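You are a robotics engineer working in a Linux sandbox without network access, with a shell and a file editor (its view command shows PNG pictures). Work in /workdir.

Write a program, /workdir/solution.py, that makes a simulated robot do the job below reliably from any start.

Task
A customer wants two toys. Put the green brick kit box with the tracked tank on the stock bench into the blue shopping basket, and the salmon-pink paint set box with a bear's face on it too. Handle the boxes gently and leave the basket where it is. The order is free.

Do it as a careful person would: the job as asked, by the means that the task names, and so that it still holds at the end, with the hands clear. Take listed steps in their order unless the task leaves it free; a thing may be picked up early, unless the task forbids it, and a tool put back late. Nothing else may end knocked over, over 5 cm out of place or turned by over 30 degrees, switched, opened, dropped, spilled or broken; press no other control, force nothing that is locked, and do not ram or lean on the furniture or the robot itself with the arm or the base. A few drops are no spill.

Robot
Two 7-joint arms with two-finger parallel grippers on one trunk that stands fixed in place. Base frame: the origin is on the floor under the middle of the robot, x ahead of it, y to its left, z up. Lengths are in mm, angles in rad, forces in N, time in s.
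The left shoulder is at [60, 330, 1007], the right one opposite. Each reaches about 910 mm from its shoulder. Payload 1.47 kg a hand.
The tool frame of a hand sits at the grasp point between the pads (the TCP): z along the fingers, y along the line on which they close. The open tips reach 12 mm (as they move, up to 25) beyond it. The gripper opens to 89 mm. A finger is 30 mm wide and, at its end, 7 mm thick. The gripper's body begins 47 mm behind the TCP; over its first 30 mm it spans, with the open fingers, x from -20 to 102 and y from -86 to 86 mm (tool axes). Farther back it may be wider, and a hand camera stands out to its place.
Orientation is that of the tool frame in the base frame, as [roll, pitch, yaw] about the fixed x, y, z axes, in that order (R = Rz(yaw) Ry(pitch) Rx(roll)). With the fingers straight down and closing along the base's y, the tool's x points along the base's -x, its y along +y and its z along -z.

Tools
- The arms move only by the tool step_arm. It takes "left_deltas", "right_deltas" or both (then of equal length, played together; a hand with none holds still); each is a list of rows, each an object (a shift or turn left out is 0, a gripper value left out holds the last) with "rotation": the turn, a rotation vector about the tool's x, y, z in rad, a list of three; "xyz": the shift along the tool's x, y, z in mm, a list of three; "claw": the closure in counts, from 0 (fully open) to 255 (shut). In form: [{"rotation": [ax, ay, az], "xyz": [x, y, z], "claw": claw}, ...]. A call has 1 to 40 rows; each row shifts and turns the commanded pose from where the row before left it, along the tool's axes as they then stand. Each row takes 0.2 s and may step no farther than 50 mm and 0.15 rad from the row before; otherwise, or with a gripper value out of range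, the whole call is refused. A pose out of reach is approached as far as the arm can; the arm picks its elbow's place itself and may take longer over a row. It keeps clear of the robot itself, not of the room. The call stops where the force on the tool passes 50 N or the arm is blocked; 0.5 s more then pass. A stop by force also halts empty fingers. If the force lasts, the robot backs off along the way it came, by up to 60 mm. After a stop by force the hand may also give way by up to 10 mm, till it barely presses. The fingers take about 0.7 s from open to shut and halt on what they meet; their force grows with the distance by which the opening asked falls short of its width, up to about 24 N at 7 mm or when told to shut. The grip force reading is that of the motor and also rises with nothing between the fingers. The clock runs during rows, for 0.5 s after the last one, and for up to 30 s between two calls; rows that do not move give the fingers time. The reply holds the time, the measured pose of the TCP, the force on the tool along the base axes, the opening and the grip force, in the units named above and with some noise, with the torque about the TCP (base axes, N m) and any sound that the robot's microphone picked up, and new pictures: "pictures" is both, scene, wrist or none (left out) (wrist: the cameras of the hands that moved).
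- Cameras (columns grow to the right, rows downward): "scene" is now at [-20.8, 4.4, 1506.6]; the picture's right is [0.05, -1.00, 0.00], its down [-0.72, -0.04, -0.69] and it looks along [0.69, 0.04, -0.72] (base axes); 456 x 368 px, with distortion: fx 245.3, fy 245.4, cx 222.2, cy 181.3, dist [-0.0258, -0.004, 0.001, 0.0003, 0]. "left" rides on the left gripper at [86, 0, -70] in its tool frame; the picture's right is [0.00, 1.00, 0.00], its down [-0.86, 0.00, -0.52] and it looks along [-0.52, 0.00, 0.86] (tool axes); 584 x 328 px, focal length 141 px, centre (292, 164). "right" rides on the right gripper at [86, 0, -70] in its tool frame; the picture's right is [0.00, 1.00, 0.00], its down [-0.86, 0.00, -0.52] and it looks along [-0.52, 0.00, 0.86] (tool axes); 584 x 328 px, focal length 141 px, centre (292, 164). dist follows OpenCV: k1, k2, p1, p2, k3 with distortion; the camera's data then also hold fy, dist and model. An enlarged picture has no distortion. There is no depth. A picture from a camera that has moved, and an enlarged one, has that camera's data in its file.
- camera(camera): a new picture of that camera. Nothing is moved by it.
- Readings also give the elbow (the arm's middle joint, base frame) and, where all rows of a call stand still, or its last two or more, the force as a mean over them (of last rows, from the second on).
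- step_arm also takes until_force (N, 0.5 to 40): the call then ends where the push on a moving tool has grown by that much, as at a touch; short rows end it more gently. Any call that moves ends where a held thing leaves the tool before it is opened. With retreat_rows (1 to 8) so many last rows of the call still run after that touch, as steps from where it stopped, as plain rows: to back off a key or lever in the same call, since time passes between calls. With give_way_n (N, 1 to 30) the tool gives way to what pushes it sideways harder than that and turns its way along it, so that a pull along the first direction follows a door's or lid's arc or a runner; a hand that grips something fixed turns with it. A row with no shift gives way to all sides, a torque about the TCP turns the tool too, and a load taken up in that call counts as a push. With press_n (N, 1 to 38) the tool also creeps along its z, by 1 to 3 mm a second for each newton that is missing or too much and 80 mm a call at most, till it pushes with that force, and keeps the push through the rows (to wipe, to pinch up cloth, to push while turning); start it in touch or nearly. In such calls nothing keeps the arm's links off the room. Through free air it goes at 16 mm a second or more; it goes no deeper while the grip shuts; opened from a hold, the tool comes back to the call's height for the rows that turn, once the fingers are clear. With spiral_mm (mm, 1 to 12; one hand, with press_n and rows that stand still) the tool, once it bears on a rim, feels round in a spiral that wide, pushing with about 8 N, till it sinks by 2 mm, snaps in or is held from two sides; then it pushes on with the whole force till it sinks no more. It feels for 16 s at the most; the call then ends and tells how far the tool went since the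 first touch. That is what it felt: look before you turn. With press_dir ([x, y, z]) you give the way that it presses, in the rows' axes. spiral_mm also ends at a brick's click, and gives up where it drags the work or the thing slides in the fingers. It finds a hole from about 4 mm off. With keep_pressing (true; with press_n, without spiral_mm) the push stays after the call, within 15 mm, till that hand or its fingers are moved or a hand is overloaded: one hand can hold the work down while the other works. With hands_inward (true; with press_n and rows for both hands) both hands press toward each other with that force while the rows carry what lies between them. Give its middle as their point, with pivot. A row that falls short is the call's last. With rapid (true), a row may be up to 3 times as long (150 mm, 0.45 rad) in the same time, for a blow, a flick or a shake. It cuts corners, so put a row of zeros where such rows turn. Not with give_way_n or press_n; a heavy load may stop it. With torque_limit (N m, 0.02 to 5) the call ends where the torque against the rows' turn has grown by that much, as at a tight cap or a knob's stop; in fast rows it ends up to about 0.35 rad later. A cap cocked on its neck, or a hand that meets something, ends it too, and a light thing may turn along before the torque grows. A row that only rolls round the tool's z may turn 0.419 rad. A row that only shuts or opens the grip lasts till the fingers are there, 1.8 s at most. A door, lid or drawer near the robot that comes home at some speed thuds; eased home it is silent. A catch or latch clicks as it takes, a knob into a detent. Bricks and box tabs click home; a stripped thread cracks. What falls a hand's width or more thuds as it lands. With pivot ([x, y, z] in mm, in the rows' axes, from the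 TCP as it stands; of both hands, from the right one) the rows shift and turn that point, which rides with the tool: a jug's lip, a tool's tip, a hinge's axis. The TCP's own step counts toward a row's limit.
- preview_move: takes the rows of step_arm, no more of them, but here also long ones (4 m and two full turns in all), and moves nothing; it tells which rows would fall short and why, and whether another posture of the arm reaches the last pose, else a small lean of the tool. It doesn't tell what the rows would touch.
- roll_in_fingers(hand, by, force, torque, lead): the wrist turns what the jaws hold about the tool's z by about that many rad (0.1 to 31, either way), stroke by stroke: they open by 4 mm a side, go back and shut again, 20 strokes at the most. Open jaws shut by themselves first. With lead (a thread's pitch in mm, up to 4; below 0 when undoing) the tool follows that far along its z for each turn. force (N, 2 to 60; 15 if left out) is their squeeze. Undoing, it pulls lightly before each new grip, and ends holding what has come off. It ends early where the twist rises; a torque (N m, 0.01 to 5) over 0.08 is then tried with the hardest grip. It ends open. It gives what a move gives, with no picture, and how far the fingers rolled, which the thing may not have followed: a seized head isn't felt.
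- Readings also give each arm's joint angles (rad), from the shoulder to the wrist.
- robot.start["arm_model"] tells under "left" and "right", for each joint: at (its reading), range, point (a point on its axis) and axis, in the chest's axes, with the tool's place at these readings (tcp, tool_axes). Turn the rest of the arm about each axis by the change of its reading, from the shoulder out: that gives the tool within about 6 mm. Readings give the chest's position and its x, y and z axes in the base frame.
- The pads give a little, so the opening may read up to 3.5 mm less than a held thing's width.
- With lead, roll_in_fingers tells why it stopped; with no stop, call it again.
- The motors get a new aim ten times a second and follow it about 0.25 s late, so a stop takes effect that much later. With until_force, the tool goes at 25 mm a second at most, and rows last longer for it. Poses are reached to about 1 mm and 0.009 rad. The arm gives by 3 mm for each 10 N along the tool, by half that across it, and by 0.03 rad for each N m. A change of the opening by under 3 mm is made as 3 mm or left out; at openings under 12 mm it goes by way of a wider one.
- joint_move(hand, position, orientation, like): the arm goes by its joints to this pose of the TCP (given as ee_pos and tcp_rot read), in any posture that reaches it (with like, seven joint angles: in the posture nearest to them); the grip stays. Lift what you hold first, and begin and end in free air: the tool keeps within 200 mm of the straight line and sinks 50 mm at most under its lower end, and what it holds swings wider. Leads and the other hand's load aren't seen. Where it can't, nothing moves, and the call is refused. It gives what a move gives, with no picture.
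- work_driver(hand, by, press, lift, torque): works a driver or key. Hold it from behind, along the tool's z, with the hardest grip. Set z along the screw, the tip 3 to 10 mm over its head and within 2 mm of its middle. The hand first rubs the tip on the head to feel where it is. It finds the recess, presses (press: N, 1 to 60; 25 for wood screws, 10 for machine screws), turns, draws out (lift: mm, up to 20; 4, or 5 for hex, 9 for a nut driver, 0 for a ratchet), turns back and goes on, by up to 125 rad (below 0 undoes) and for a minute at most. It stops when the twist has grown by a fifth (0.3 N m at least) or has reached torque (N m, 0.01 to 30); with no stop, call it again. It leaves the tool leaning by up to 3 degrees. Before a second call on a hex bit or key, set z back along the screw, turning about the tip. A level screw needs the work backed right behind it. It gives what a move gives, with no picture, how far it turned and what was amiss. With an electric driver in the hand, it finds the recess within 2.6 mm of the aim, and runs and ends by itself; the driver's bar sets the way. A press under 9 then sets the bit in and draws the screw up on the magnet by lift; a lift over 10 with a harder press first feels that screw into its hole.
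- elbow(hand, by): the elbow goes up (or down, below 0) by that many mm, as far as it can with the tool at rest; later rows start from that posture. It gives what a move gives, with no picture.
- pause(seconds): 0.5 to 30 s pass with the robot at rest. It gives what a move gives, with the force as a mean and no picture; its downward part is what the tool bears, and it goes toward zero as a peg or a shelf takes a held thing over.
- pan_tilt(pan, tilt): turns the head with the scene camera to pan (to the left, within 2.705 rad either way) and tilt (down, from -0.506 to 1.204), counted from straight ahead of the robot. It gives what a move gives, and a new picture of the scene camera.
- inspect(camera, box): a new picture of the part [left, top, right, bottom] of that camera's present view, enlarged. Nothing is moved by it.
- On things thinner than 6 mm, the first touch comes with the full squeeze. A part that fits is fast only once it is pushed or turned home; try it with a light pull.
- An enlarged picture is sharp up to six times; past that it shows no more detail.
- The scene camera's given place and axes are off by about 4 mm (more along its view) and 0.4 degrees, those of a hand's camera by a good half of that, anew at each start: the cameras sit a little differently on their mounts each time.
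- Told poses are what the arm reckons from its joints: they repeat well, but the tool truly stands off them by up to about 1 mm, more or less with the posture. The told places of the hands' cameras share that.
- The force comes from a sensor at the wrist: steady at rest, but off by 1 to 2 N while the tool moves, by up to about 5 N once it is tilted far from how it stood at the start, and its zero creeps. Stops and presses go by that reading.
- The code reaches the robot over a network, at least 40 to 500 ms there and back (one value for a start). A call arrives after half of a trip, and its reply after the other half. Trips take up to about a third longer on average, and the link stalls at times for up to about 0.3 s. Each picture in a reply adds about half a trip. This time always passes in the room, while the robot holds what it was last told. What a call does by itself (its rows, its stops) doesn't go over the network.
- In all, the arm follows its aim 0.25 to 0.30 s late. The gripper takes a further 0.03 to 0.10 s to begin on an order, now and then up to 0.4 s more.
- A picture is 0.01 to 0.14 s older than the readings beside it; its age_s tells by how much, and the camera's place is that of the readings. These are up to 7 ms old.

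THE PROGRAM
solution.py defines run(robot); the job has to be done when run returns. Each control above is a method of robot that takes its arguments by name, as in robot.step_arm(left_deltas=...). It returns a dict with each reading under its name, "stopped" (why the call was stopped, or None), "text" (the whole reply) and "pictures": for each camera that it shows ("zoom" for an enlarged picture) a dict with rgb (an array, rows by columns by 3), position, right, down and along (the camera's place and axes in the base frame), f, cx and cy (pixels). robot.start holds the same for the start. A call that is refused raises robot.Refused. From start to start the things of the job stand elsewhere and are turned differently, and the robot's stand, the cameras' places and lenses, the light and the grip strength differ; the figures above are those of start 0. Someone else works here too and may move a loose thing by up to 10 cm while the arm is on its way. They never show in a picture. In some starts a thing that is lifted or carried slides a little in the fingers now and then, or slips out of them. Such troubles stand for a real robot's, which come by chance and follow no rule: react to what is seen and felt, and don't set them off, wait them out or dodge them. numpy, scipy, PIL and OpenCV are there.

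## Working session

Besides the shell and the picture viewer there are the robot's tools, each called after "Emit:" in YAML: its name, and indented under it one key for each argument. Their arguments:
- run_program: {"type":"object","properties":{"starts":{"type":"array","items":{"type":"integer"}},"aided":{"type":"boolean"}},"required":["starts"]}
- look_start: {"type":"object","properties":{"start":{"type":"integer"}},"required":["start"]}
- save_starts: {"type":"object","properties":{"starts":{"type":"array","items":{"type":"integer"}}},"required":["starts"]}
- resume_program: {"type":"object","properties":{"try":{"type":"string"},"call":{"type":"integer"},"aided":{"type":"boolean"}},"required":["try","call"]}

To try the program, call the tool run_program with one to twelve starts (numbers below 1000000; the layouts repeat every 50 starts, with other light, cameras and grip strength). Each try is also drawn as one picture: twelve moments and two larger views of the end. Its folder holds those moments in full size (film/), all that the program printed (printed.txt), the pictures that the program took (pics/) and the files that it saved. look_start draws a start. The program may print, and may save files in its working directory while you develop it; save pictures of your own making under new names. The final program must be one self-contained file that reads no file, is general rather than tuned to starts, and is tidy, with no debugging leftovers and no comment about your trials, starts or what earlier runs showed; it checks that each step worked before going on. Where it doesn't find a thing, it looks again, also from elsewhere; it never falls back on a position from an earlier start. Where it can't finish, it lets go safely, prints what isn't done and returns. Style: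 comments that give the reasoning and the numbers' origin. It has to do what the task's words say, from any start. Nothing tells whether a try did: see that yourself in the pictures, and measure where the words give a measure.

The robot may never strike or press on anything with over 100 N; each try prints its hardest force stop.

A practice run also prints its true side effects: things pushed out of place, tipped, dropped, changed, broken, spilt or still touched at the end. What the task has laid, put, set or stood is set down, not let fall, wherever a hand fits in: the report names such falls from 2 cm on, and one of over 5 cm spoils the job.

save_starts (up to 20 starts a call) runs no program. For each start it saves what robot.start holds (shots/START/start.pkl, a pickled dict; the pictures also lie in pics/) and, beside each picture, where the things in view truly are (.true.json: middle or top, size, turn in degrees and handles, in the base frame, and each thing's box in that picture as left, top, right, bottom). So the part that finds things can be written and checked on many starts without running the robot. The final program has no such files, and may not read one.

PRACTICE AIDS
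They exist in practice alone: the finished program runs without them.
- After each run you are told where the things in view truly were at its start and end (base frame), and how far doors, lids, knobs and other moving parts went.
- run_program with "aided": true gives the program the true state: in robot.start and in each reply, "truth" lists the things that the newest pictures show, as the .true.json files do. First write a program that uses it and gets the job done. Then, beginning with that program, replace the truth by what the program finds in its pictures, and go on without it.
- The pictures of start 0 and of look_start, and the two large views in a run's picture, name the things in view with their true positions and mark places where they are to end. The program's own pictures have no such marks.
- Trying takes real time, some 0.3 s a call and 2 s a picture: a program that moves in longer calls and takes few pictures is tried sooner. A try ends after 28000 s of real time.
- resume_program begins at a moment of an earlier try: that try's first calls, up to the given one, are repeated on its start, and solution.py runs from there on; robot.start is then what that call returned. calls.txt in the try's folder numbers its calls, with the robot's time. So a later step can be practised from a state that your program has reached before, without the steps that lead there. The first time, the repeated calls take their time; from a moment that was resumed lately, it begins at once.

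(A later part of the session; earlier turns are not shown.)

View /workdir/runs/007_start3/film.png

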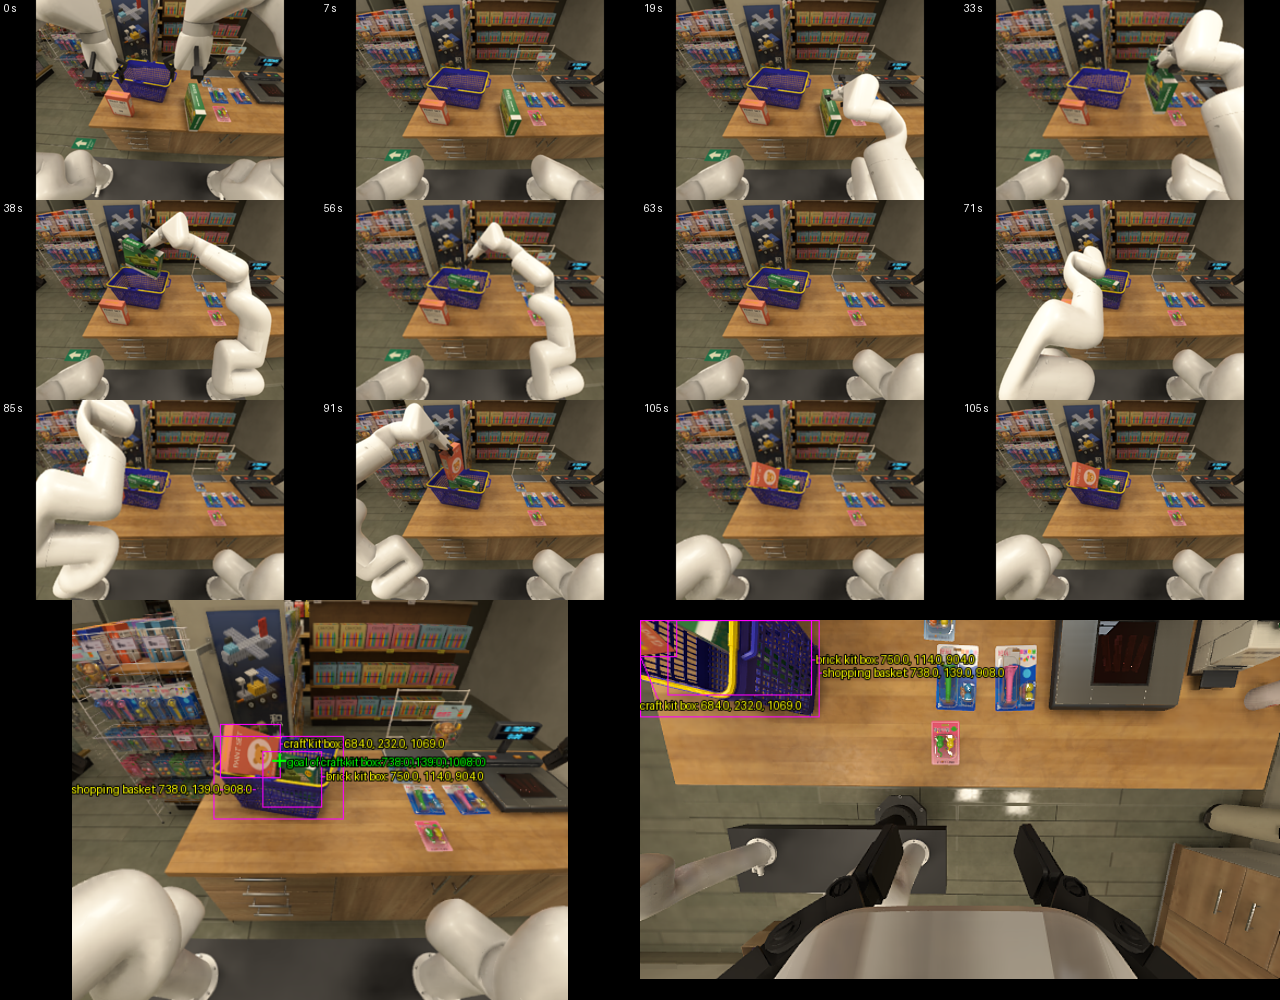

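```bash
cd /workdir; for s in 11 9; do echo == $s; cat runs/007_start$s/printed.txt| grep -vE "hover|low|astride|survey|park|away|every row|grip  |after [gs]" | sed -e "s/('shopp[^)]*)//; s/: the force on the tool changed.*/ FORCE/; s/ q \[[^]]*\]//; s/; the commanded pose.*//"  | cut -c1-190; done
```

```text
== 11
PLAN brick kit box 2.4 tilt 28.0 [ -0.   0. 181.] askew 0.0 [[0.0, 0.0], [0.0, 10.0]] [-6. 49.  0.]
  24.4 fingers    [578.2, -371.3, 1088.3] F [-0.3, 0.0, 0.1] T [0.01, -0.02, 0.0] w 84.0 0.1  []
  33.2 fingers    [603.1, -378.8, 980.3] F [-0.2, 0.1, 0.3] T [0.04, 0.12, 0.06] w 59.2 26.1  []
        shut green [('brick', [603.0, -379.0, 900.0], -17.0, 0), , ('craft', [412.0, 287.0, 905.0], -74.0, 0)]
  36.0 lift       [602.6, -378.8, 997.7] F [-2.0, 1.3, 1.6] T [0.05, 0.03, 0.03] w 59.5 18.0  []
  38.2 up         [604.6, -379.4, 1108.9] F [-0.2, 0.0, -0.3] T [-0.01, -0.02, 0.02] w 0.0 19.3 stopped in row 7 (right hand): the held thing left the tool
TROUBLE up
  40.2 after      [604.4, -379.4, 1108.9] F [-0.2, 0.1, 0.0] T [-0.02, -0.02, 0.01] w 0.0 18.6  []
        trouble green [('brick', [604.0, -372.0, 900.0], -17.0, 0), , ('craft', [412.0, 287.0, 905.0], -74.0, 0)]
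  42.8 fingers    [604.4, -379.4, 1108.9] F [-0.2, -0.1, 0.0] T [0.01, 0.0, 0.02] w 88.8 0.1  []
  45.8 fingers    [581.0, -372.1, 1206.3] F [-0.2, 0.1, 0.0] T [0.0, -0.01, 0.0] w 88.8 0.1  []
PLAN brick kit box 2.4 tilt 28.0 [ -0.   0. 181.] askew 0.0 [[0.0, 0.0], [0.0, 10.0]] [-6. 49.  0.]
  65.2 fingers    [579.0, -364.6, 1088.5] F [-0.2, -0.1, 0.0] T [0.01, -0.01, 0.02] w 84.8 0.0  []
  74.0 fingers    [603.8, -371.9, 980.5] F [0.2, 0.3, 0.1] T [0.0, -0.03, 0.02] w 59.2 26.0  []
        shut green [('brick', [604.0, -372.0, 900.0], -17.0, 0), , ('craft', [412.0, 287.0, 905.0], -74.0, 0)]
  77.3 lift       [604.4, -372.8, 998.1] F [-1.4, 1.3, 2.7] T [0.06, -0.01, 0.01] w 59.5 25.9  []
  81.3 up         [605.8, -372.6, 1243.9] F [-0.1, -0.2, -4.0] T [0.03, -0.03, 0.03] w 59.5 25.9  []
        up green [('brick', [605.0, -373.0, 1146.0], -17.0, 1), , ('craft', [412.0, 287.0, 905.0], -74.0, 0)]
  84.0 over       [594.5, -255.5, 1254.7] F [0.1, -0.4, -0.1] T [0.04, 0.01, 0.04] w 0.0 21.4 stopped in row 5 (right hand): the held thing left the tool
TROUBLE over
  86.1 after      [594.4, -255.1, 1255.2] F [0.0, -0.1, -0.1] T [0.0, 0.01, 0.01] w 0.0 21.6  []
        trouble green [('brick', [609.0, -293.0, 900.0], -16.0, 0), , ('craft', [412.0, 287.0, 905.0], -74.0, 0)]
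  88.7 fingers    [594.4, -255.1, 1255.2] F [0.0, 0.0, -0.1] T [-0.01, 0.0, 0.01] w 88.8 0.0  []
  91.5 fingers    [567.1, -253.7, 1351.0] F [-0.2, -0.1, 0.1] T [0.03, -0.01, 0.03] w 88.8 0.2  []
PLAN brick kit box 2.4 tilt 28.0 [ -0.   0. 181.] askew 0.0 [[0.0, 0.0], [0.0, 10.0]] [-6. 49.  0.]
 113.1 fingers    [583.5, -287.2, 1086.6] F [-0.1, -0.2, 0.1] T [0.03, 0.01, 0.03] w 84.8 0.0  []
 121.7 fingers    [609.7, -292.8, 981.9] F [0.1, 0.1, 0.0] T [-0.01, -0.07, -0.08] w 59.5 26.0  []
        shut green [('brick', [609.0, -293.0, 900.0], -16.0, 0), , ('craft', [412.0, 287.0, 905.0], -74.0, 0)]
 124.4 lift       [608.4, -293.4, 995.6] F [-0.3, -0.1, -4.2] T [0.0, -0.04, 0.01] w 59.5 25.5  []
 127.3 up         [608.9, -293.2, 1163.1] F [-0.2, -0.2, -0.1] T [0.02, -0.02, 0.03] w 0.0 3.0 stopped in row 10 (right hand): the held thing left the tool
TROUBLE up
 129.3 after      [608.9, -293.2, 1163.1] F [-0.2, -0.1, 0.1] T [0.02, -0.01, 0.02] w 0.0 19.8  []
        trouble green [('brick', [608.0, -292.0, 900.0], -16.0, 0), , ('craft', [412.0, 287.0, 905.0], -74.0, 0)]
 131.9 fingers    [608.9, -293.2, 1163.1] F [-0.1, -0.1, 0.2] T [0.03, 0.01, 0.02] w 88.8 0.1  []
 134.8 fingers    [585.4, -286.4, 1259.7] F [-0.2, -0.2, 0.2] T [0.03, -0.01, 0.03] w 88.8 0.2  []
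PLAN brick kit box 2.4 tilt 28.0 [ -0.   0. 181.] askew 0.0 [[0.0, 0.0], [0.0, 10.0]] [-6. 49.  0.]
 157.6 fingers    [582.0, -283.7, 1088.2] F [-0.2, -0.2, 0.4] T [0.05, 0.0, 0.02] w 84.8 0.1  []
 166.5 fingers    [608.2, -292.8, 981.6] F [0.4, 0.3, 0.3] T [0.03, 0.0, 0.01] w 59.2 25.8  []
        shut green [('brick', [607.0, -292.0, 900.0], -16.0, 0), , ('craft', [412.0, 287.0, 905.0], -74.0, 0)]
 169.3 lift       [608.3, -292.2, 997.3] F [-0.3, -0.8, 1.7] T [0.13, 0.25, 0.06] w 59.5 21.0  []
 173.3 up         [607.6, -291.0, 1245.1] F [-0.1, 0.1, -3.9] T [0.01, -0.01, 0.0] w 59.2 26.0  []
        up green [('brick', [606.0, -291.0, 1147.0], -16.0, 0), , ('craft', [412.0, 287.0, 905.0], -74.0, 0)]
 177.6 over       [578.9, -80.9, 1266.5] F [-0.4, -0.1, -3.7] T [-0.01, 0.04, 0.02] w 59.2 26.0  []
        over green [('brick', [593.0, -73.0, 1163.0], -5.0, 10), , ('craft', [412.0, 287.0, 905.0], -74.0, 0)]
        over green [('brick', [593.0, -73.0, 1163.0], -5.0, 10), , ('craft', [412.0, 287.0, 905.0], -74.0, 0)]
 191.0 down       [607.4, -68.6, 1007.5] F [0.0, -0.3, -3.8] T [0.03, 0.0, 0.03] w 59.2 25.5 stopped in row 10 (right hand) FORCE
   height left 20.305096775561196
        down green [('brick', [606.0, -69.0, 903.0], -5.0, 0), , ('craft', [412.0, 287.0, 905.0], -74.0, 0)]
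 193.2 fingers    [607.3, -68.5, 1007.5] F [-0.3, -0.3, 0.2] T [0.05, -0.01, 0.03] w 72.0 0.1  []
 195.4 off        [592.3, -67.2, 1066.0] F [-0.1, -0.3, 0.2] T [0.05, -0.01, 0.04] w 72.0 0.2  []
 197.0 off        [565.0, -65.2, 1171.8] F [-0.3, -0.2, 0.0] T [0.02, -0.02, 0.02] w 72.0 0.1  []
        off green [('brick', [606.0, -69.0, 903.0], -5.0, 0), , ('craft', [412.0, 287.0, 905.0], -74.0, 0)]
 199.1 fingers    [565.0, -65.3, 1172.0] F [-0.3, -0.1, 0.3] T [0.03, -0.02, 0.02] w 88.8 0.1  []
PLAN paint set box 1.2 tilt 15.0 [ -0.   0. 185.] askew 0.0 [[0.0, 0.0], [0.0, 10.0]] [ 59. -52.   0.]
 213.9 fingers    [407.5, 300.9, 1093.8] F [-0.2, 0.2, 0.1] T [-0.03, -0.02, 0.0] w 78.0 0.0  []
 222.8 fingers    [411.7, 287.2, 984.8] F [0.0, 0.6, 2.5] T [-0.07, 0.05, -0.01] w 52.4 25.6  []
        shut salmon [('brick', [606.0, -69.0, 903.0], -5.0, 0), , ('craft', [412.0, 286.0, 905.0], -74.0, 0)]
 225.5 lift       [412.1, 286.9, 998.6] F [-0.1, 0.1, -2.4] T [-0.01, -0.01, 0.0] w 52.4 25.6  []
 227.2 up         [411.1, 286.9, 1070.0] F [-0.1, 0.4, 0.6] T [-0.03, -0.01, 0.0] w 0.0 20.4 stopped in row 4 (left hand): the held thing left the tool
TROUBLE up
 229.2 after      [411.2, 287.0, 1069.7] F [-0.3, 0.3, 0.2] T [-0.03, -0.04, 0.01] w 0.0 20.6  []
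        trouble salmon [('brick', [606.0, -69.0, 903.0], -5.0, 0), , ('craft', [411.0, 290.0, 905.0], -73.0, 0)]
 231.9 fingers    [411.2, 287.0, 1069.7] F [0.0, 0.2, 0.2] T [-0.03, 0.01, 0.0] w 88.8 0.0  []
 234.8 fingers    [407.3, 299.3, 1169.3] F [-0.3, 0.3, 0.1] T [-0.04, -0.03, 0.0] w 88.8 0.1  []
PLAN paint set box 1.2 tilt 15.0 [ -0.   0. 185.] askew 0.0 [[0.0, 0.0], [0.0, 10.0]] [ 59. -52.   0.]
 248.4 fingers    [406.9, 303.3, 1093.6] F [-0.1, 0.2, 0.1] T [-0.03, -0.01, 0.01] w 77.5 0.1  []
 257.3 fingers    [411.3, 290.2, 984.2] F [-0.4, -0.1, 0.6] T [-0.01, -0.01, 0.03] w 52.4 24.9  []
        shut salmon [('brick', [606.0, -69.0, 903.0], -5.0, 0), , ('craft', [411.0, 289.0, 905.0], -73.0, 0)]
 259.9 lift       [410.5, 289.5, 999.6] F [-0.3, 0.0, -2.2] T [0.0, -0.04, 0.01] w 52.4 25.0  []
 262.0 up         [410.9, 289.9, 1105.0] F [-0.3, 0.2, 0.1] T [-0.03, -0.04, 0.0] w 0.0 19.4 stopped in row 6 (left hand): the held thing left the tool
TROUBLE up
 264.1 after      [410.9, 290.0, 1104.9] F [-0.4, 0.1, 0.0] T [-0.02, -0.05, 0.01] w 0.0 21.3  []
        trouble salmon [('brick', [606.0, -69.0, 903.0], -5.0, 0), , ('craft', [411.0, 290.0, 905.0], -73.0, 0)]
 266.7 fingers    [410.9, 290.0, 1104.9] F [-0.3, 0.1, 0.0] T [-0.02, -0.04, 0.0] w 88.8 0.1  []
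 269.6 fingers    [406.8, 302.1, 1203.6] F [-0.5, -0.1, 0.1] T [0.02, -0.06, 0.02] w 88.8 0.1  []
PLAN paint set box 1.2 tilt 15.0 [ -0.   0. 185.] askew 0.0 [[0.0, 0.0], [0.0, 10.0]] [ 59. -52.   0.]
 282.5 fingers    [407.0, 303.6, 1093.0] F [-0.3, 0.1, 0.2] T [-0.02, -0.03, 0.01] w 77.5 0.1  []
 291.5 fingers    [411.2, 290.9, 984.5] F [-1.3, 0.0, 2.8] T [-0.02, -0.06, 0.01] w 52.4 25.4  []
        shut salmon [('brick', [606.0, -69.0, 903.0], -5.0, 0), , ('craft', [411.0, 290.0, 905.0], -73.0, 0)]
 294.2 lift       [411.4, 289.3, 999.2] F [-0.3, 0.4, -2.0] T [-0.04, -0.04, 0.0] w 52.4 25.5  []
 298.0 up         [410.8, 289.5, 1250.1] F [-0.7, 0.3, -2.2] T [-0.04, -0.11, 0.02] w 52.4 25.3  []
        up salmon [('brick', [606.0, -69.0, 903.0], -5.0, 0), , ('craft', [411.0, 288.0, 1170.0], -72.0, 0)]
 303.5 over       [524.0, 55.4, 1261.2] F [-0.3, 0.0, -2.3] T [0.01, -0.02, 0.01] w 52.4 25.6  []
        over salmon [('brick', [606.0, -69.0, 903.0], -5.0, 0), , ('craft', [537.0, 48.0, 1183.0], -5.0, 10)]
        over salmon [('brick', [606.0, -69.0, 903.0], -5.0, 0), , ('craft', [537.0, 48.0, 1183.0], -5.0, 10)]
 311.2 down       [537.6, 48.7, 1135.9] F [-0.5, 0.2, 0.3] T [-0.02, -0.05, 0.01] w 0.0 18.4 stopped in row 5 (left hand): the held thing left the tool
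   height left 145.27340597966372
TROUBLE lost down
 313.3 after      [537.6, 48.7, 1135.8] F [-0.5, 0.1, 0.3] T [-0.02, -0.06, 0.0] w 0.0 18.3  []
        trouble salmon [('brick', [606.0, -68.0, 903.0], -5.0, 0), , ('craft', [572.0, 24.0, 908.0], -1.0, 0)]
 315.9 fingers    [537.6, 48.7, 1135.8] F [-0.3, 0.1, 0.1] T [-0.01, -0.04, 0.0] w 88.8 0.0  []
 318.9 fingers    [520.5, 54.4, 1234.0] F [-0.5, 0.1, 0.1] T [-0.02, -0.08, 0.01] w 88.8 0.0  []



                                                                                                                                                                                              
== 9
PLAN brick kit box 7.1 tilt 38.0 [-25.   0. 187.] askew 0.0 [[0.0, 10.0], [0.0, 10.0]] [  6. -49.   0.]
  21.6 fingers    [754.9, -260.2, 1090.3] F [0.3, -0.6, -0.1] T [0.08, 0.03, 0.06] w 84.0 0.0  []
  27.8 fingers    [790.8, -258.5, 987.4] F [0.1, -0.4, -0.1] T [0.05, 0.04, 0.04] w 59.2 28.0  []
        shut green [('brick', [816.0, -257.0, 900.0], 3.0, 0), , ('craft', [620.0, 247.0, 905.0], 146.0, 0)]
  28.9 lift       [790.5, -258.4, 1000.0] F [0.4, -0.4, -4.5] T [0.04, 0.09, 0.03] w 59.2 27.6  []
  30.5 up         [779.4, -259.0, 1084.6] F [0.3, -0.7, -0.3] T [0.07, 0.0, 0.07] w 0.0 22.9 stopped in row 5 (right hand): the held thing left the tool
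TROUBLE up
  32.1 after      [779.4, -258.9, 1084.6] F [0.3, -0.7, -0.3] T [0.08, 0.0, 0.08] w 0.0 22.8  []
        trouble green [('brick', [803.0, -258.0, 900.0], 2.0, 0), , ('craft', [620.0, 247.0, 905.0], 146.0, 0)]
  33.8 fingers    [779.4, -258.9, 1084.6] F [0.3, -0.7, -0.4] T [0.07, 0.0, 0.07] w 88.8 0.1  []
  36.0 fingers    [743.8, -260.4, 1178.2] F [0.3, -0.6, -0.3] T [0.06, 0.0, 0.06] w 88.8 0.1  []
PLAN brick kit box 6.8 tilt 38.0 [-25.   0. 187.] askew 0.0 [[0.0, 10.0], [0.0, 10.0]] [  6. -49.   0.]
  52.7 fingers    [742.6, -260.7, 1091.1] F [0.4, -0.6, -0.3] T [0.06, 0.02, 0.06] w 84.0 0.1  []
  58.9 fingers    [777.6, -258.4, 987.6] F [0.2, -1.6, 0.1] T [-0.02, 0.06, 0.05] w 59.6 27.6  []
        shut green [('brick', [803.0, -258.0, 900.0], 2.0, 0), , ('craft', [620.0, 247.0, 905.0], 146.0, 0)]
  60.2 lift       [777.2, -259.1, 1001.5] F [0.5, -0.6, -4.5] T [0.07, 0.14, 0.06] w 59.2 27.9  []
  63.8 up         [746.7, -262.3, 1268.9] F [0.2, -0.8, -4.4] T [0.07, 0.14, 0.09] w 59.2 28.5  []
        up green [('brick', [785.0, -260.0, 1182.0], 2.0, 8), , ('craft', [620.0, 247.0, 905.0], 146.0, 0)]
  66.9 over       [627.9, -69.6, 1270.3] F [0.6, -0.6, -4.4] T [0.04, 0.2, 0.07] w 59.2 27.3  []
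        over green [('brick', [665.0, -65.0, 1182.0], -5.0, 8), , ('craft', [620.0, 247.0, 905.0], 146.0, 0)]
        over green [('brick', [665.0, -65.0, 1182.0], -5.0, 8), , ('craft', [620.0, 247.0, 905.0], 146.0, 0)]
  79.2 down       [656.5, -57.3, 996.8] F [0.6, -0.6, -3.5] T [0.03, -0.01, -0.01] w 59.2 27.7 stopped in row 11 (right hand) FORCE
   height left 3.702142049305735
        down green [('brick', [681.0, -60.0, 904.0], -5.0, 1), , ('craft', [620.0, 247.0, 905.0], 146.0, 0)]
  80.3 fingers    [657.0, -56.8, 997.7] F [0.2, -0.4, -0.1] T [0.04, 0.02, 0.03] w 72.0 0.0  []
  81.9 off        [636.9, -55.7, 1054.1] F [0.5, -0.6, -0.1] T [0.07, 0.05, 0.05] w 72.0 0.0  []
  83.9 off        [602.6, -52.4, 1157.2] F [0.3, -0.6, 0.0] T [0.07, 0.04, 0.05] w 72.0 0.0  []
        off green [('brick', [681.0, -59.0, 903.0], -5.0, 0), , ('craft', [620.0, 247.0, 905.0], 146.0, 0)]
  85.8 fingers    [601.8, -52.5, 1158.3] F [0.3, -0.5, -0.3] T [0.06, 0.01, 0.04] w 88.8 0.1  []
PLAN paint set box 1.4 tilt 28.0 [ -0.   0. 191.] askew -0.0 [[0.0, 0.0], [0.0, 10.0]] [-44.  52.   0.]
  96.3 fingers    [597.8, 261.8, 1097.6] F [0.1, -1.1, 0.7] T [0.17, 0.05, 0.05] w 78.0 0.1  []
 102.7 fingers    [619.3, 247.1, 990.7] F [-0.2, -0.8, 0.5] T [0.15, -0.01, 0.07] w 52.4 27.3  []
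        shut salmon [('brick', [681.0, -59.0, 903.0], -5.0, 0), , ('craft', [620.0, 247.0, 905.0], 146.0, 0)]
 103.8 lift       [620.2, 246.6, 1005.5] F [-0.2, -0.9, -1.7] T [0.15, 0.01, 0.04] w 52.4 27.8  []
 107.2 up         [620.4, 247.8, 1256.5] F [0.1, -1.1, -2.1] T [0.16, 0.01, 0.04] w 52.4 27.9  []
        up salmon [('brick', [681.0, -59.0, 903.0], -5.0, 0), , ('craft', [621.0, 248.0, 1171.0], 146.0, 1)]
 110.3 over       [610.3, 59.6, 1269.0] F [0.0, -1.2, -1.4] T [0.17, 0.12, 0.09] w 52.4 27.8  []
        over salmon [('brick', [681.0, -59.0, 903.0], -5.0, 0), , ('craft', [624.0, 53.0, 1185.0], 175.0, 10)]
        over salmon [('brick', [681.0, -59.0, 903.0], -5.0, 0), , ('craft', [623.0, 53.0, 1184.0], 175.0, 10)]
 120.9 down       [635.5, 47.7, 1044.1] F [0.5, -0.3, 2.0] T [0.11, 0.01, 0.04] w 0.0 21.7 stopped in row 9 (left hand): the held thing left the tool
   height left 46.905096775561105
TROUBLE lost down
 122.4 after      [635.4, 47.6, 1044.3] F [0.3, -0.2, 2.4] T [0.12, 0.01, 0.05] w 0.0 22.8  []
        trouble salmon [('brick', [681.0, -59.0, 903.0], -5.0, 0), , ('craft', [653.0, 27.0, 909.0], 178.0, 4)]
 123.9 fingers    [635.6, 47.5, 1042.5] F [-0.1, -0.8, 0.3] T [0.11, 0.0, 0.06] w 88.8 0.0  []
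 126.0 fingers    [609.9, 50.4, 1139.9] F [-0.1, -0.8, 0.2] T [0.11, -0.01, 0.05] w 88.8 0.0  []



                                                                                                                                                                                              
```

```bash
cd /workdir && ls . dev runs && cat dev/p_geom.py dev/p_plan.py
```

```text
.:
dev
pics
runs
shots
solution.py
start0

dev:
base.py
mont.py
p_aided.py
p_geom.py
p_plan.py
rect.py
t_plan.py

runs:
002_start1
003_start0
004_start0
005_start0
005_start7
006_start1
006_start11
006_start7
007_start10
007_start11
007_start12
007_start13
007_start14
007_start2
007_start3
007_start4
007_start5
007_start6
007_start8
007_start9
from collections import namedtuple
from dataclasses import dataclass, replace

import cv2
import numpy as np
from scipy.optimize import minimize
from scipy.spatial.transform import Rotation

# ---------------------------------------------------------------------------
# The room and the robot (mm, rad, N)
# ---------------------------------------------------------------------------
UP = np.array([0., 0., 1.])
BENCH_Z = 800.                      # top of the stock bench

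# The basket, measured in pictures taken from straight above it. Its walls
# taper, and its two yellow handles lie folded on the rim.
FLOOR_Z = BENCH_Z + 6.
FLOOR_HALF = np.array([175., 110.])
MOUTH_HALF = np.array([208., 138.])
CORNER_RADIUS = 25.
RIM_Z = BENCH_Z + 230.              # highest point: the handles' hinges
CARRY_Z = RIM_Z + 35.               # a carried box's lowest corner: room for it to slide a little

SHOULDER = {"left": np.array([60., 330., 1007.]), "right": np.array([60., -330., 1007.])}
# From the arm model: the wrist joint lies 247 behind the TCP and 76 beside the
# tool's axis; upper arm and forearm span 649, of which the arm uses about 640.
WRIST_BACK, WRIST_ASIDE, ARM_SPAN = 247., 76., 636.

Toy = namedtuple("Toy", "name colour size weight")
BRICK_KIT = Toy("brick kit box", "green", (280., 60., 200.), 4.2)
PAINT_SET = Toy("paint set box", "salmon", (160., 53., 210.), 2.9)


def unit(v):
    return v / np.linalg.norm(v, axis=-1, keepdims=True)


def wrap(angle):
    return (angle + np.pi) % (2 * np.pi) - np.pi


def turn(rotvec):
    """Rotation matrices of rotation vectors, for any leading shape."""
    rotvec = np.asarray(rotvec, float)
    flat = Rotation.from_rotvec(rotvec.reshape(-1, 3)).as_matrix()
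    return flat.reshape(rotvec.shape[:-1] + (3, 3))


def yawed(yaw):
    return turn(np.asarray(yaw)[..., None] * UP)


@dataclass
class Pose:
    """A place and a turn; both may carry the same leading axes."""
    p: np.ndarray
    R: np.ndarray

    def __matmul__(self, other):
        return Pose(self.p + (self.R @ other.p[..., None])[..., 0], self.R @ other.R)

    def __getitem__(self, index):
        return Pose(self.p[index], self.R[index])

    def inverse(self):
        back = np.swapaxes(self.R, -1, -2)
        return Pose(-(back @ self.p[..., None])[..., 0], back)

    def place(self, points):
        return self.p[..., None, :] + points @ np.swapaxes(self.R, -1, -2)

    def local(self, points):
        return (points - self.p) @ self.R

    def shifted(self, by):
        return Pose(self.p + by, self.R)

    @property
    def yaw(self):
        return np.arctan2(self.R[..., 1, 0], self.R[..., 0, 0])


def upright(x, y, z, yaw):
    return Pose(np.stack(np.broadcast_arrays(x, y, z), -1).astype(float), yawed(yaw))


def pointing(yaw, tilt):
    """Tool axes with the camera toward yaw and the fingers tilted that way from straight down."""
    return yawed(yaw) @ turn([0., -tilt, 0.]) @ np.diag([1., -1., -1.])


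@dataclass
class Box:
    """A toy's box. Its frame is in the middle of the face it rests on, with z up."""
    toy: Toy
    size: np.ndarray
    pose: Pose

    def distance(self, points):
        beyond = np.abs(self.pose.local(points) - UP * self.size / 2) - self.size / 2
        return np.linalg.norm(np.maximum(beyond, 0), axis=-1) + np.minimum(beyond.max(-1), 0)

    @property
    def middle(self):
        return self.pose.p + self.pose.R[:, 2] * self.size[2] / 2


@dataclass
class Basket:
    """The basket. Its frame is in the middle of its floor, with x along its length."""
    pose: Pose

    def beyond_wall(self, points):
        """How far the points lie outside the inner wall at their own height."""
        local = self.pose.local(points)
        height = np.clip(local[..., 2:] / (RIM_Z - FLOOR_Z), 0, 1)
        q = np.abs(local[..., :2]) - (FLOOR_HALF + height * (MOUTH_HALF - FLOOR_HALF) - CORNER_RADIUS)
        return np.linalg.norm(np.maximum(q, 0), axis=-1) + np.minimum(q.max(-1), 0) - CORNER_RADIUS

    def distance(self, points):
        # Wall and handle together are 19 thick; the grips on the short ends stand out by 27 more.
        beyond = self.beyond_wall(points)
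        thick = np.where(np.abs(self.pose.local(points)[..., 1]) < 65, 46., 19.)
        aside = np.maximum(-beyond, beyond - thick)
        above = points[..., 2] - RIM_Z
        return np.hypot(np.maximum(aside, 0), np.maximum(above, 0)) + np.minimum(np.maximum(aside, above), 0)


def box_points(size, counts=(2, 2, 2)):
    """A grid of points through a box, in its frame; by default its corners."""
    grid = np.meshgrid(*(np.linspace(-.5, .5, n) for n in counts), indexing="ij")
    return (np.stack(grid, -1).reshape(-1, 3) + UP / 2) * size


# ---------------------------------------------------------------------------
# Planning
#
# A box is gripped across its thickness from above and stays upright. It rises
# in a column over its place, crosses above the rim and sinks in a column in
# the basket. With the fingers straight down an arm reaches only 690 mm, so far
# places need a tilted hand, a grip nearer the box's end, or a box that leans
# toward the robot. Each of these has a cost, as has a narrow gap; the cheapest
# plan is taken.
# ---------------------------------------------------------------------------
PICK_GAP = 24.        # the fingers come down this much wider than the box ...
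RELEASE_GAP = 12.     # ... and open by this much in the basket, where room is short
STATIONS = np.linspace(0, 1, 6)     # where a column is checked, from its foot to its top

# (Sideways lean at a column's foot, lean toward the shoulder at its top.) The boxes tip
# at 14 degrees, so from 6 they settle back upright.
LEANS = np.radians([(foot, top) for foot in (0, 3, 6) for top in (0, 10, 20, 30) if top >= foot])


def hand_spheres(opening):
    """Spheres (x, y, z, radius in the tool frame) that cover the hand, from pictures of it."""
    side = opening / 2
    half = [(x, side + 6, z, 8) for x in (-9, 9) for z in (-10, 13)]                # finger
    half += [(0, side + 11, -27, 12), (0, side + 25, -44, 12), (0, side / 2 + 54, -62, 12)]  # linkage
    half += [(0, 28, -72, 27), (0, 18, -125, 37)]                                   # body
    middle = [(-42, 0, -103, 25), (90, 0, -86, 25), (0, 0, -190, 45), (0, 0, -250, 55)]  # block, camera, wrist
    return np.array(half + [(x, -y, z, r) for x, y, z, r in half] + middle, float)


def grips(box):
    """The ways to hold a box, as (tool pose in the box's frame, cost)."""
    length, _, height = box.size
    found = []
    for tilt in np.radians([0, 15, 28, 38, 46, 53, 60]):
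        for offset in length * np.array([0, .09, .18, .27]):
            # As deep as the hand allows, 5 mm short of its inner links (17 aside, 36 behind
            # the TCP) and of its block (58 aside, 85 behind) where that is over the box.
            depth = 36 * np.cos(tilt) - 17 * np.sin(tilt) - 5
            if offset + 58 * np.cos(tilt) + 85 * np.sin(tilt) < length / 2 + 12:
                depth = min(depth, 85 * np.cos(tilt) - 58 * np.sin(tilt) - 5)
            # A shallow grip leaves little room for sliding; the pads hold about 0.4 N m.
            if depth > -3:
                cost = ((31 - depth) / 16) ** 2 + (offset * box.toy.weight / 150) ** 2
                found.append((Pose(np.array([-offset, 0, height - depth]), pointing(0., tilt)), cost))
    return found


def backed_off(tool, by=75.):
    """The pose from which the fingers come onto a box: above it and back along the fingers."""
    up = np.cross(tool.R[..., 1], np.cross(UP, tool.R[..., 1]))    # upward in the plane of the box
    return tool.shifted(by * unit(unit(up) - tool.R[..., 2]))


def resting(size, xy, z, R):
    """Poses of a box turned by R, the middle of its foot over xy and its lowest corner at z."""
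    lowest = (box_points(size) @ R[..., 2, :, None]).min((-1, -2))
    return Pose(np.stack(np.broadcast_arrays(xy[..., 0], xy[..., 1], z - lowest), -1), R)


def column(size, spots, leans, hand):
    """The poses of a box on its way up from upright spots; axes: spot, lean, station."""
    axis = unit(np.cross(UP, SHOULDER[hand] - spots.p))
    along = spots.R[..., 0]
    roll_axis = along * np.sign((axis * along).sum(-1, keepdims=True))
    foot = roll_axis[:, None, None] * leans[:, 0, None, None]
    top = axis[:, None, None] * leans[:, 1, None, None]
    R = turn(foot + (top - foot) * STATIONS[:, None]) @ spots.R[:, None, None]
    z = spots.p[:, None, None, 2]
    return resting(size, spots.p[:, None, None, :2], z + (CARRY_Z - z) * STATIONS, R)


def wrist_place(tool, hand):
    """Where the wrist joint is, with the arm bent toward it the short way."""
    fingers = tool.R[..., 2]
    behind = tool.p - WRIST_BACK * fingers
    home = SHOULDER[hand] - behind
    return behind + WRIST_ASIDE * unit(home - fingers * (home * fingers).sum(-1, keepdims=True))


def reach_cost(tool, hand):
    """Grows toward the stretched arm and toward the folded one (which spans 140)."""
    span = np.linalg.norm(wrist_place(tool, hand) - SHOULDER[hand], axis=-1)
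    cost = (np.maximum(span - 585, 0) / 35) ** 2 + (np.maximum(290 - span, 0) / 50) ** 2
    return np.where(span > ARM_SPAN, np.inf, cost)


def gap_cost(gap):
    """Places are known to about 4 mm; from 28 on a gap is no concern."""
    return np.where(gap < 4, np.inf, (np.maximum(28 - gap, 0) / 9) ** 2)


def clearance(points, obstacles, radius=0.):
    return np.min([(thing.distance(points) - radius).min(-1) for thing in obstacles], 0)


def column_costs(box, spots, holds, hand, obstacles, picking):
    """The cost of each spot with each hold, and the lean that gives it."""
    poses = column(box.size, spots, LEANS, hand)
    edges = box_points(box.size, (7, 2, 4) if picking else (2, 2, 5))
    gap = clearance(poses.place(edges), obstacles).min(-1)
    if picking:
        # It may stand as close to its neighbour as it likes, as long as it comes no closer.
        gap = gap + np.maximum(12 - clearance(box.pose.place(edges), obstacles), 0)
    # The last joint turns 175 degrees either way from the camera facing outward.
    outward = spots.p - SHOULDER[hand]
    twist = np.abs(wrap(spots.yaw - np.arctan2(outward[:, 1], outward[:, 0])))
    base = gap_cost(gap) + np.where(twist > 2.1, np.inf, .15 * twist ** 2)[:, None] + (LEANS[:, 1] / .35) ** 2
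    base += np.where(picking & (LEANS[:, 0] > 0), np.inf, LEANS[:, 0] / .02)
    spheres = hand_spheres(box.size[1] + (PICK_GAP if picking else RELEASE_GAP))
    costs = np.full((len(holds),) + base.shape, np.inf)
    open_ways = np.nonzero(np.isfinite(base))
    poses, base = poses[open_ways], base[open_ways]
    for cost, hold in zip(costs, holds):
        tool = poses @ hold
        total = base + reach_cost(tool, hand).max(-1)
        near = np.isfinite(total)
        foot = tool[near, 0]
        gap = clearance(wrist_place(foot, hand)[:, None], obstacles, 55.)
        for pose in (foot, backed_off(foot, 35.)):
            gap = np.minimum(gap, clearance(pose.place(spheres[:, :3]), obstacles, spheres[:, 3]))
        total[near] += .5 * gap_cost(gap + 4)
        cost[open_ways] = total
    return costs.min(-1).T, costs.argmin(-1).T


def basket_spots(size, basket):
    """Upright poses of a box all over the basket's floor, at least 6 mm from its edge."""
    spots = []
    for yaw in np.radians(np.arange(0, 360, 7.5 if size[0] > 2 * FLOOR_HALF[1] else 15.)):
        room = FLOOR_HALF - 6 - np.abs(yawed(yaw)[:2, :2]) @ size[:2] / 2
        if room.min() > 0:
            x, y = (np.linspace(-r, r, 1 + 2 * min(int(r / 6) + 1, 6)) for r in room)
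            spots += [(a, b, yaw) for a in x for b in y]
    x, y, yaw = np.array(spots).T
    return basket.pose @ upright(x, y, 0., yaw)


def footprint_gaps(a, half_a, b, half_b):
    """The gap between each rectangle a and each rectangle b, along the best separating axis."""
    apart = b.p[None, :, :2] - a.p[:, None, :2]
    between = b.yaw[None, :] - a.yaw[:, None]
    cos, sin = np.abs(np.cos(between)), np.abs(np.sin(between))
    gaps = []
    for axes, own, other in ((a.R[:, None], half_a, half_b), (b.R[None, :], half_b, half_a)):
        for k in (0, 1):
            gaps.append(np.abs((apart * axes[..., :2, k]).sum(-1)) - own[k] - other[k] * cos - other[1 - k] * sin)
    return np.max(gaps, 0)


@dataclass
class Pick:
    hand: str
    hold: Pose          # the tool in the box's frame
    pose: Pose          # the box once gripped, its x toward the hand camera's side
    lean: int
    cost: float


@dataclass
class Place:
    pick: Pick
    pose: Pose          # the box where it is to stand
    lean: int
    cost: float         # with that of the pick


def gripped_pose(box, hold, yaw):
    """The box turned to yaw about the point where it is held."""
    flip = np.pi * (np.abs(wrap(yaw - box.pose.yaw)) > np.pi / 2)
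    point = (box.pose @ upright(0., 0., 0., flip) @ hold).p
    return Pose(point - yawed(yaw) @ hold.p, yawed(yaw))


def picks_of(box, hand, obstacles):
    """For each hold that can be taken, the cheapest way to take it."""
    # Open fingers fit over a box that is askew by up to 0.4 rad and turn it as they shut.
    # That brings a far box which stands across the arm into reach.
    askew = np.tile([0, -.2, .2, -.4, .4], 2)
    yaws = box.pose.yaw + askew + np.repeat([0, np.pi], 5)
    picks = []
    for hold, hold_cost in grips(box):
        poses = gripped_pose(box, hold, yaws)
        costs, leans = column_costs(box, poses, [hold], hand, obstacles, True)
        costs = costs[:, 0] + 35 * np.abs(askew) + hold_cost
        k = costs.argmin()
        if np.isfinite(costs[k]):
            picks.append(Pick(hand, hold, poses[k], leans[k, 0], costs[k]))
    return picks


def places_of(box, picks, basket, others):
    """For each spot in the basket that one of these picks (of one hand) can serve, the cheapest way."""
    if not picks:
        return []
    spots = basket_spots(box.size, basket)
    costs, leans = column_costs(box, spots, [pick.hold for pick in picks], picks[0].hand, [basket] + others, False)
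    costs += [pick.cost for pick in picks]
    return [Place(picks[k], spots[s], leans[s, k], costs[s, k])
            for s, k in enumerate(costs.argmin(1)) if np.isfinite(costs[s, k])]


def stacked(poses):
    return Pose(np.array([pose.p for pose in poses]), np.array([pose.R for pose in poses]))


def leaving_room(plans, box, next_plans, next_box):
    """Each plan's cost together with that of the best plan that it leaves for the next box."""
    spots = stacked([plan.pose for plan in plans])
    next_spots = stacked([plan.pose for plan in next_plans])
    fingers = Pose(stacked([plan.pose @ plan.pick.hold for plan in next_plans]).p, next_spots.R)
    finger_half = np.array([30., (next_box.size[1] + RELEASE_GAP) / 2 + 18])
    half = box.size[:2] / 2
    cost = (gap_cost(footprint_gaps(spots, half, next_spots, next_box.size[:2] / 2) - 3)
            + .5 * gap_cost(footprint_gaps(spots, half, fingers, finger_half) - 3)
            + [plan.cost for plan in next_plans])
    return cost.min(1) + [plan.cost for plan in plans], cost.argmin(1)
```

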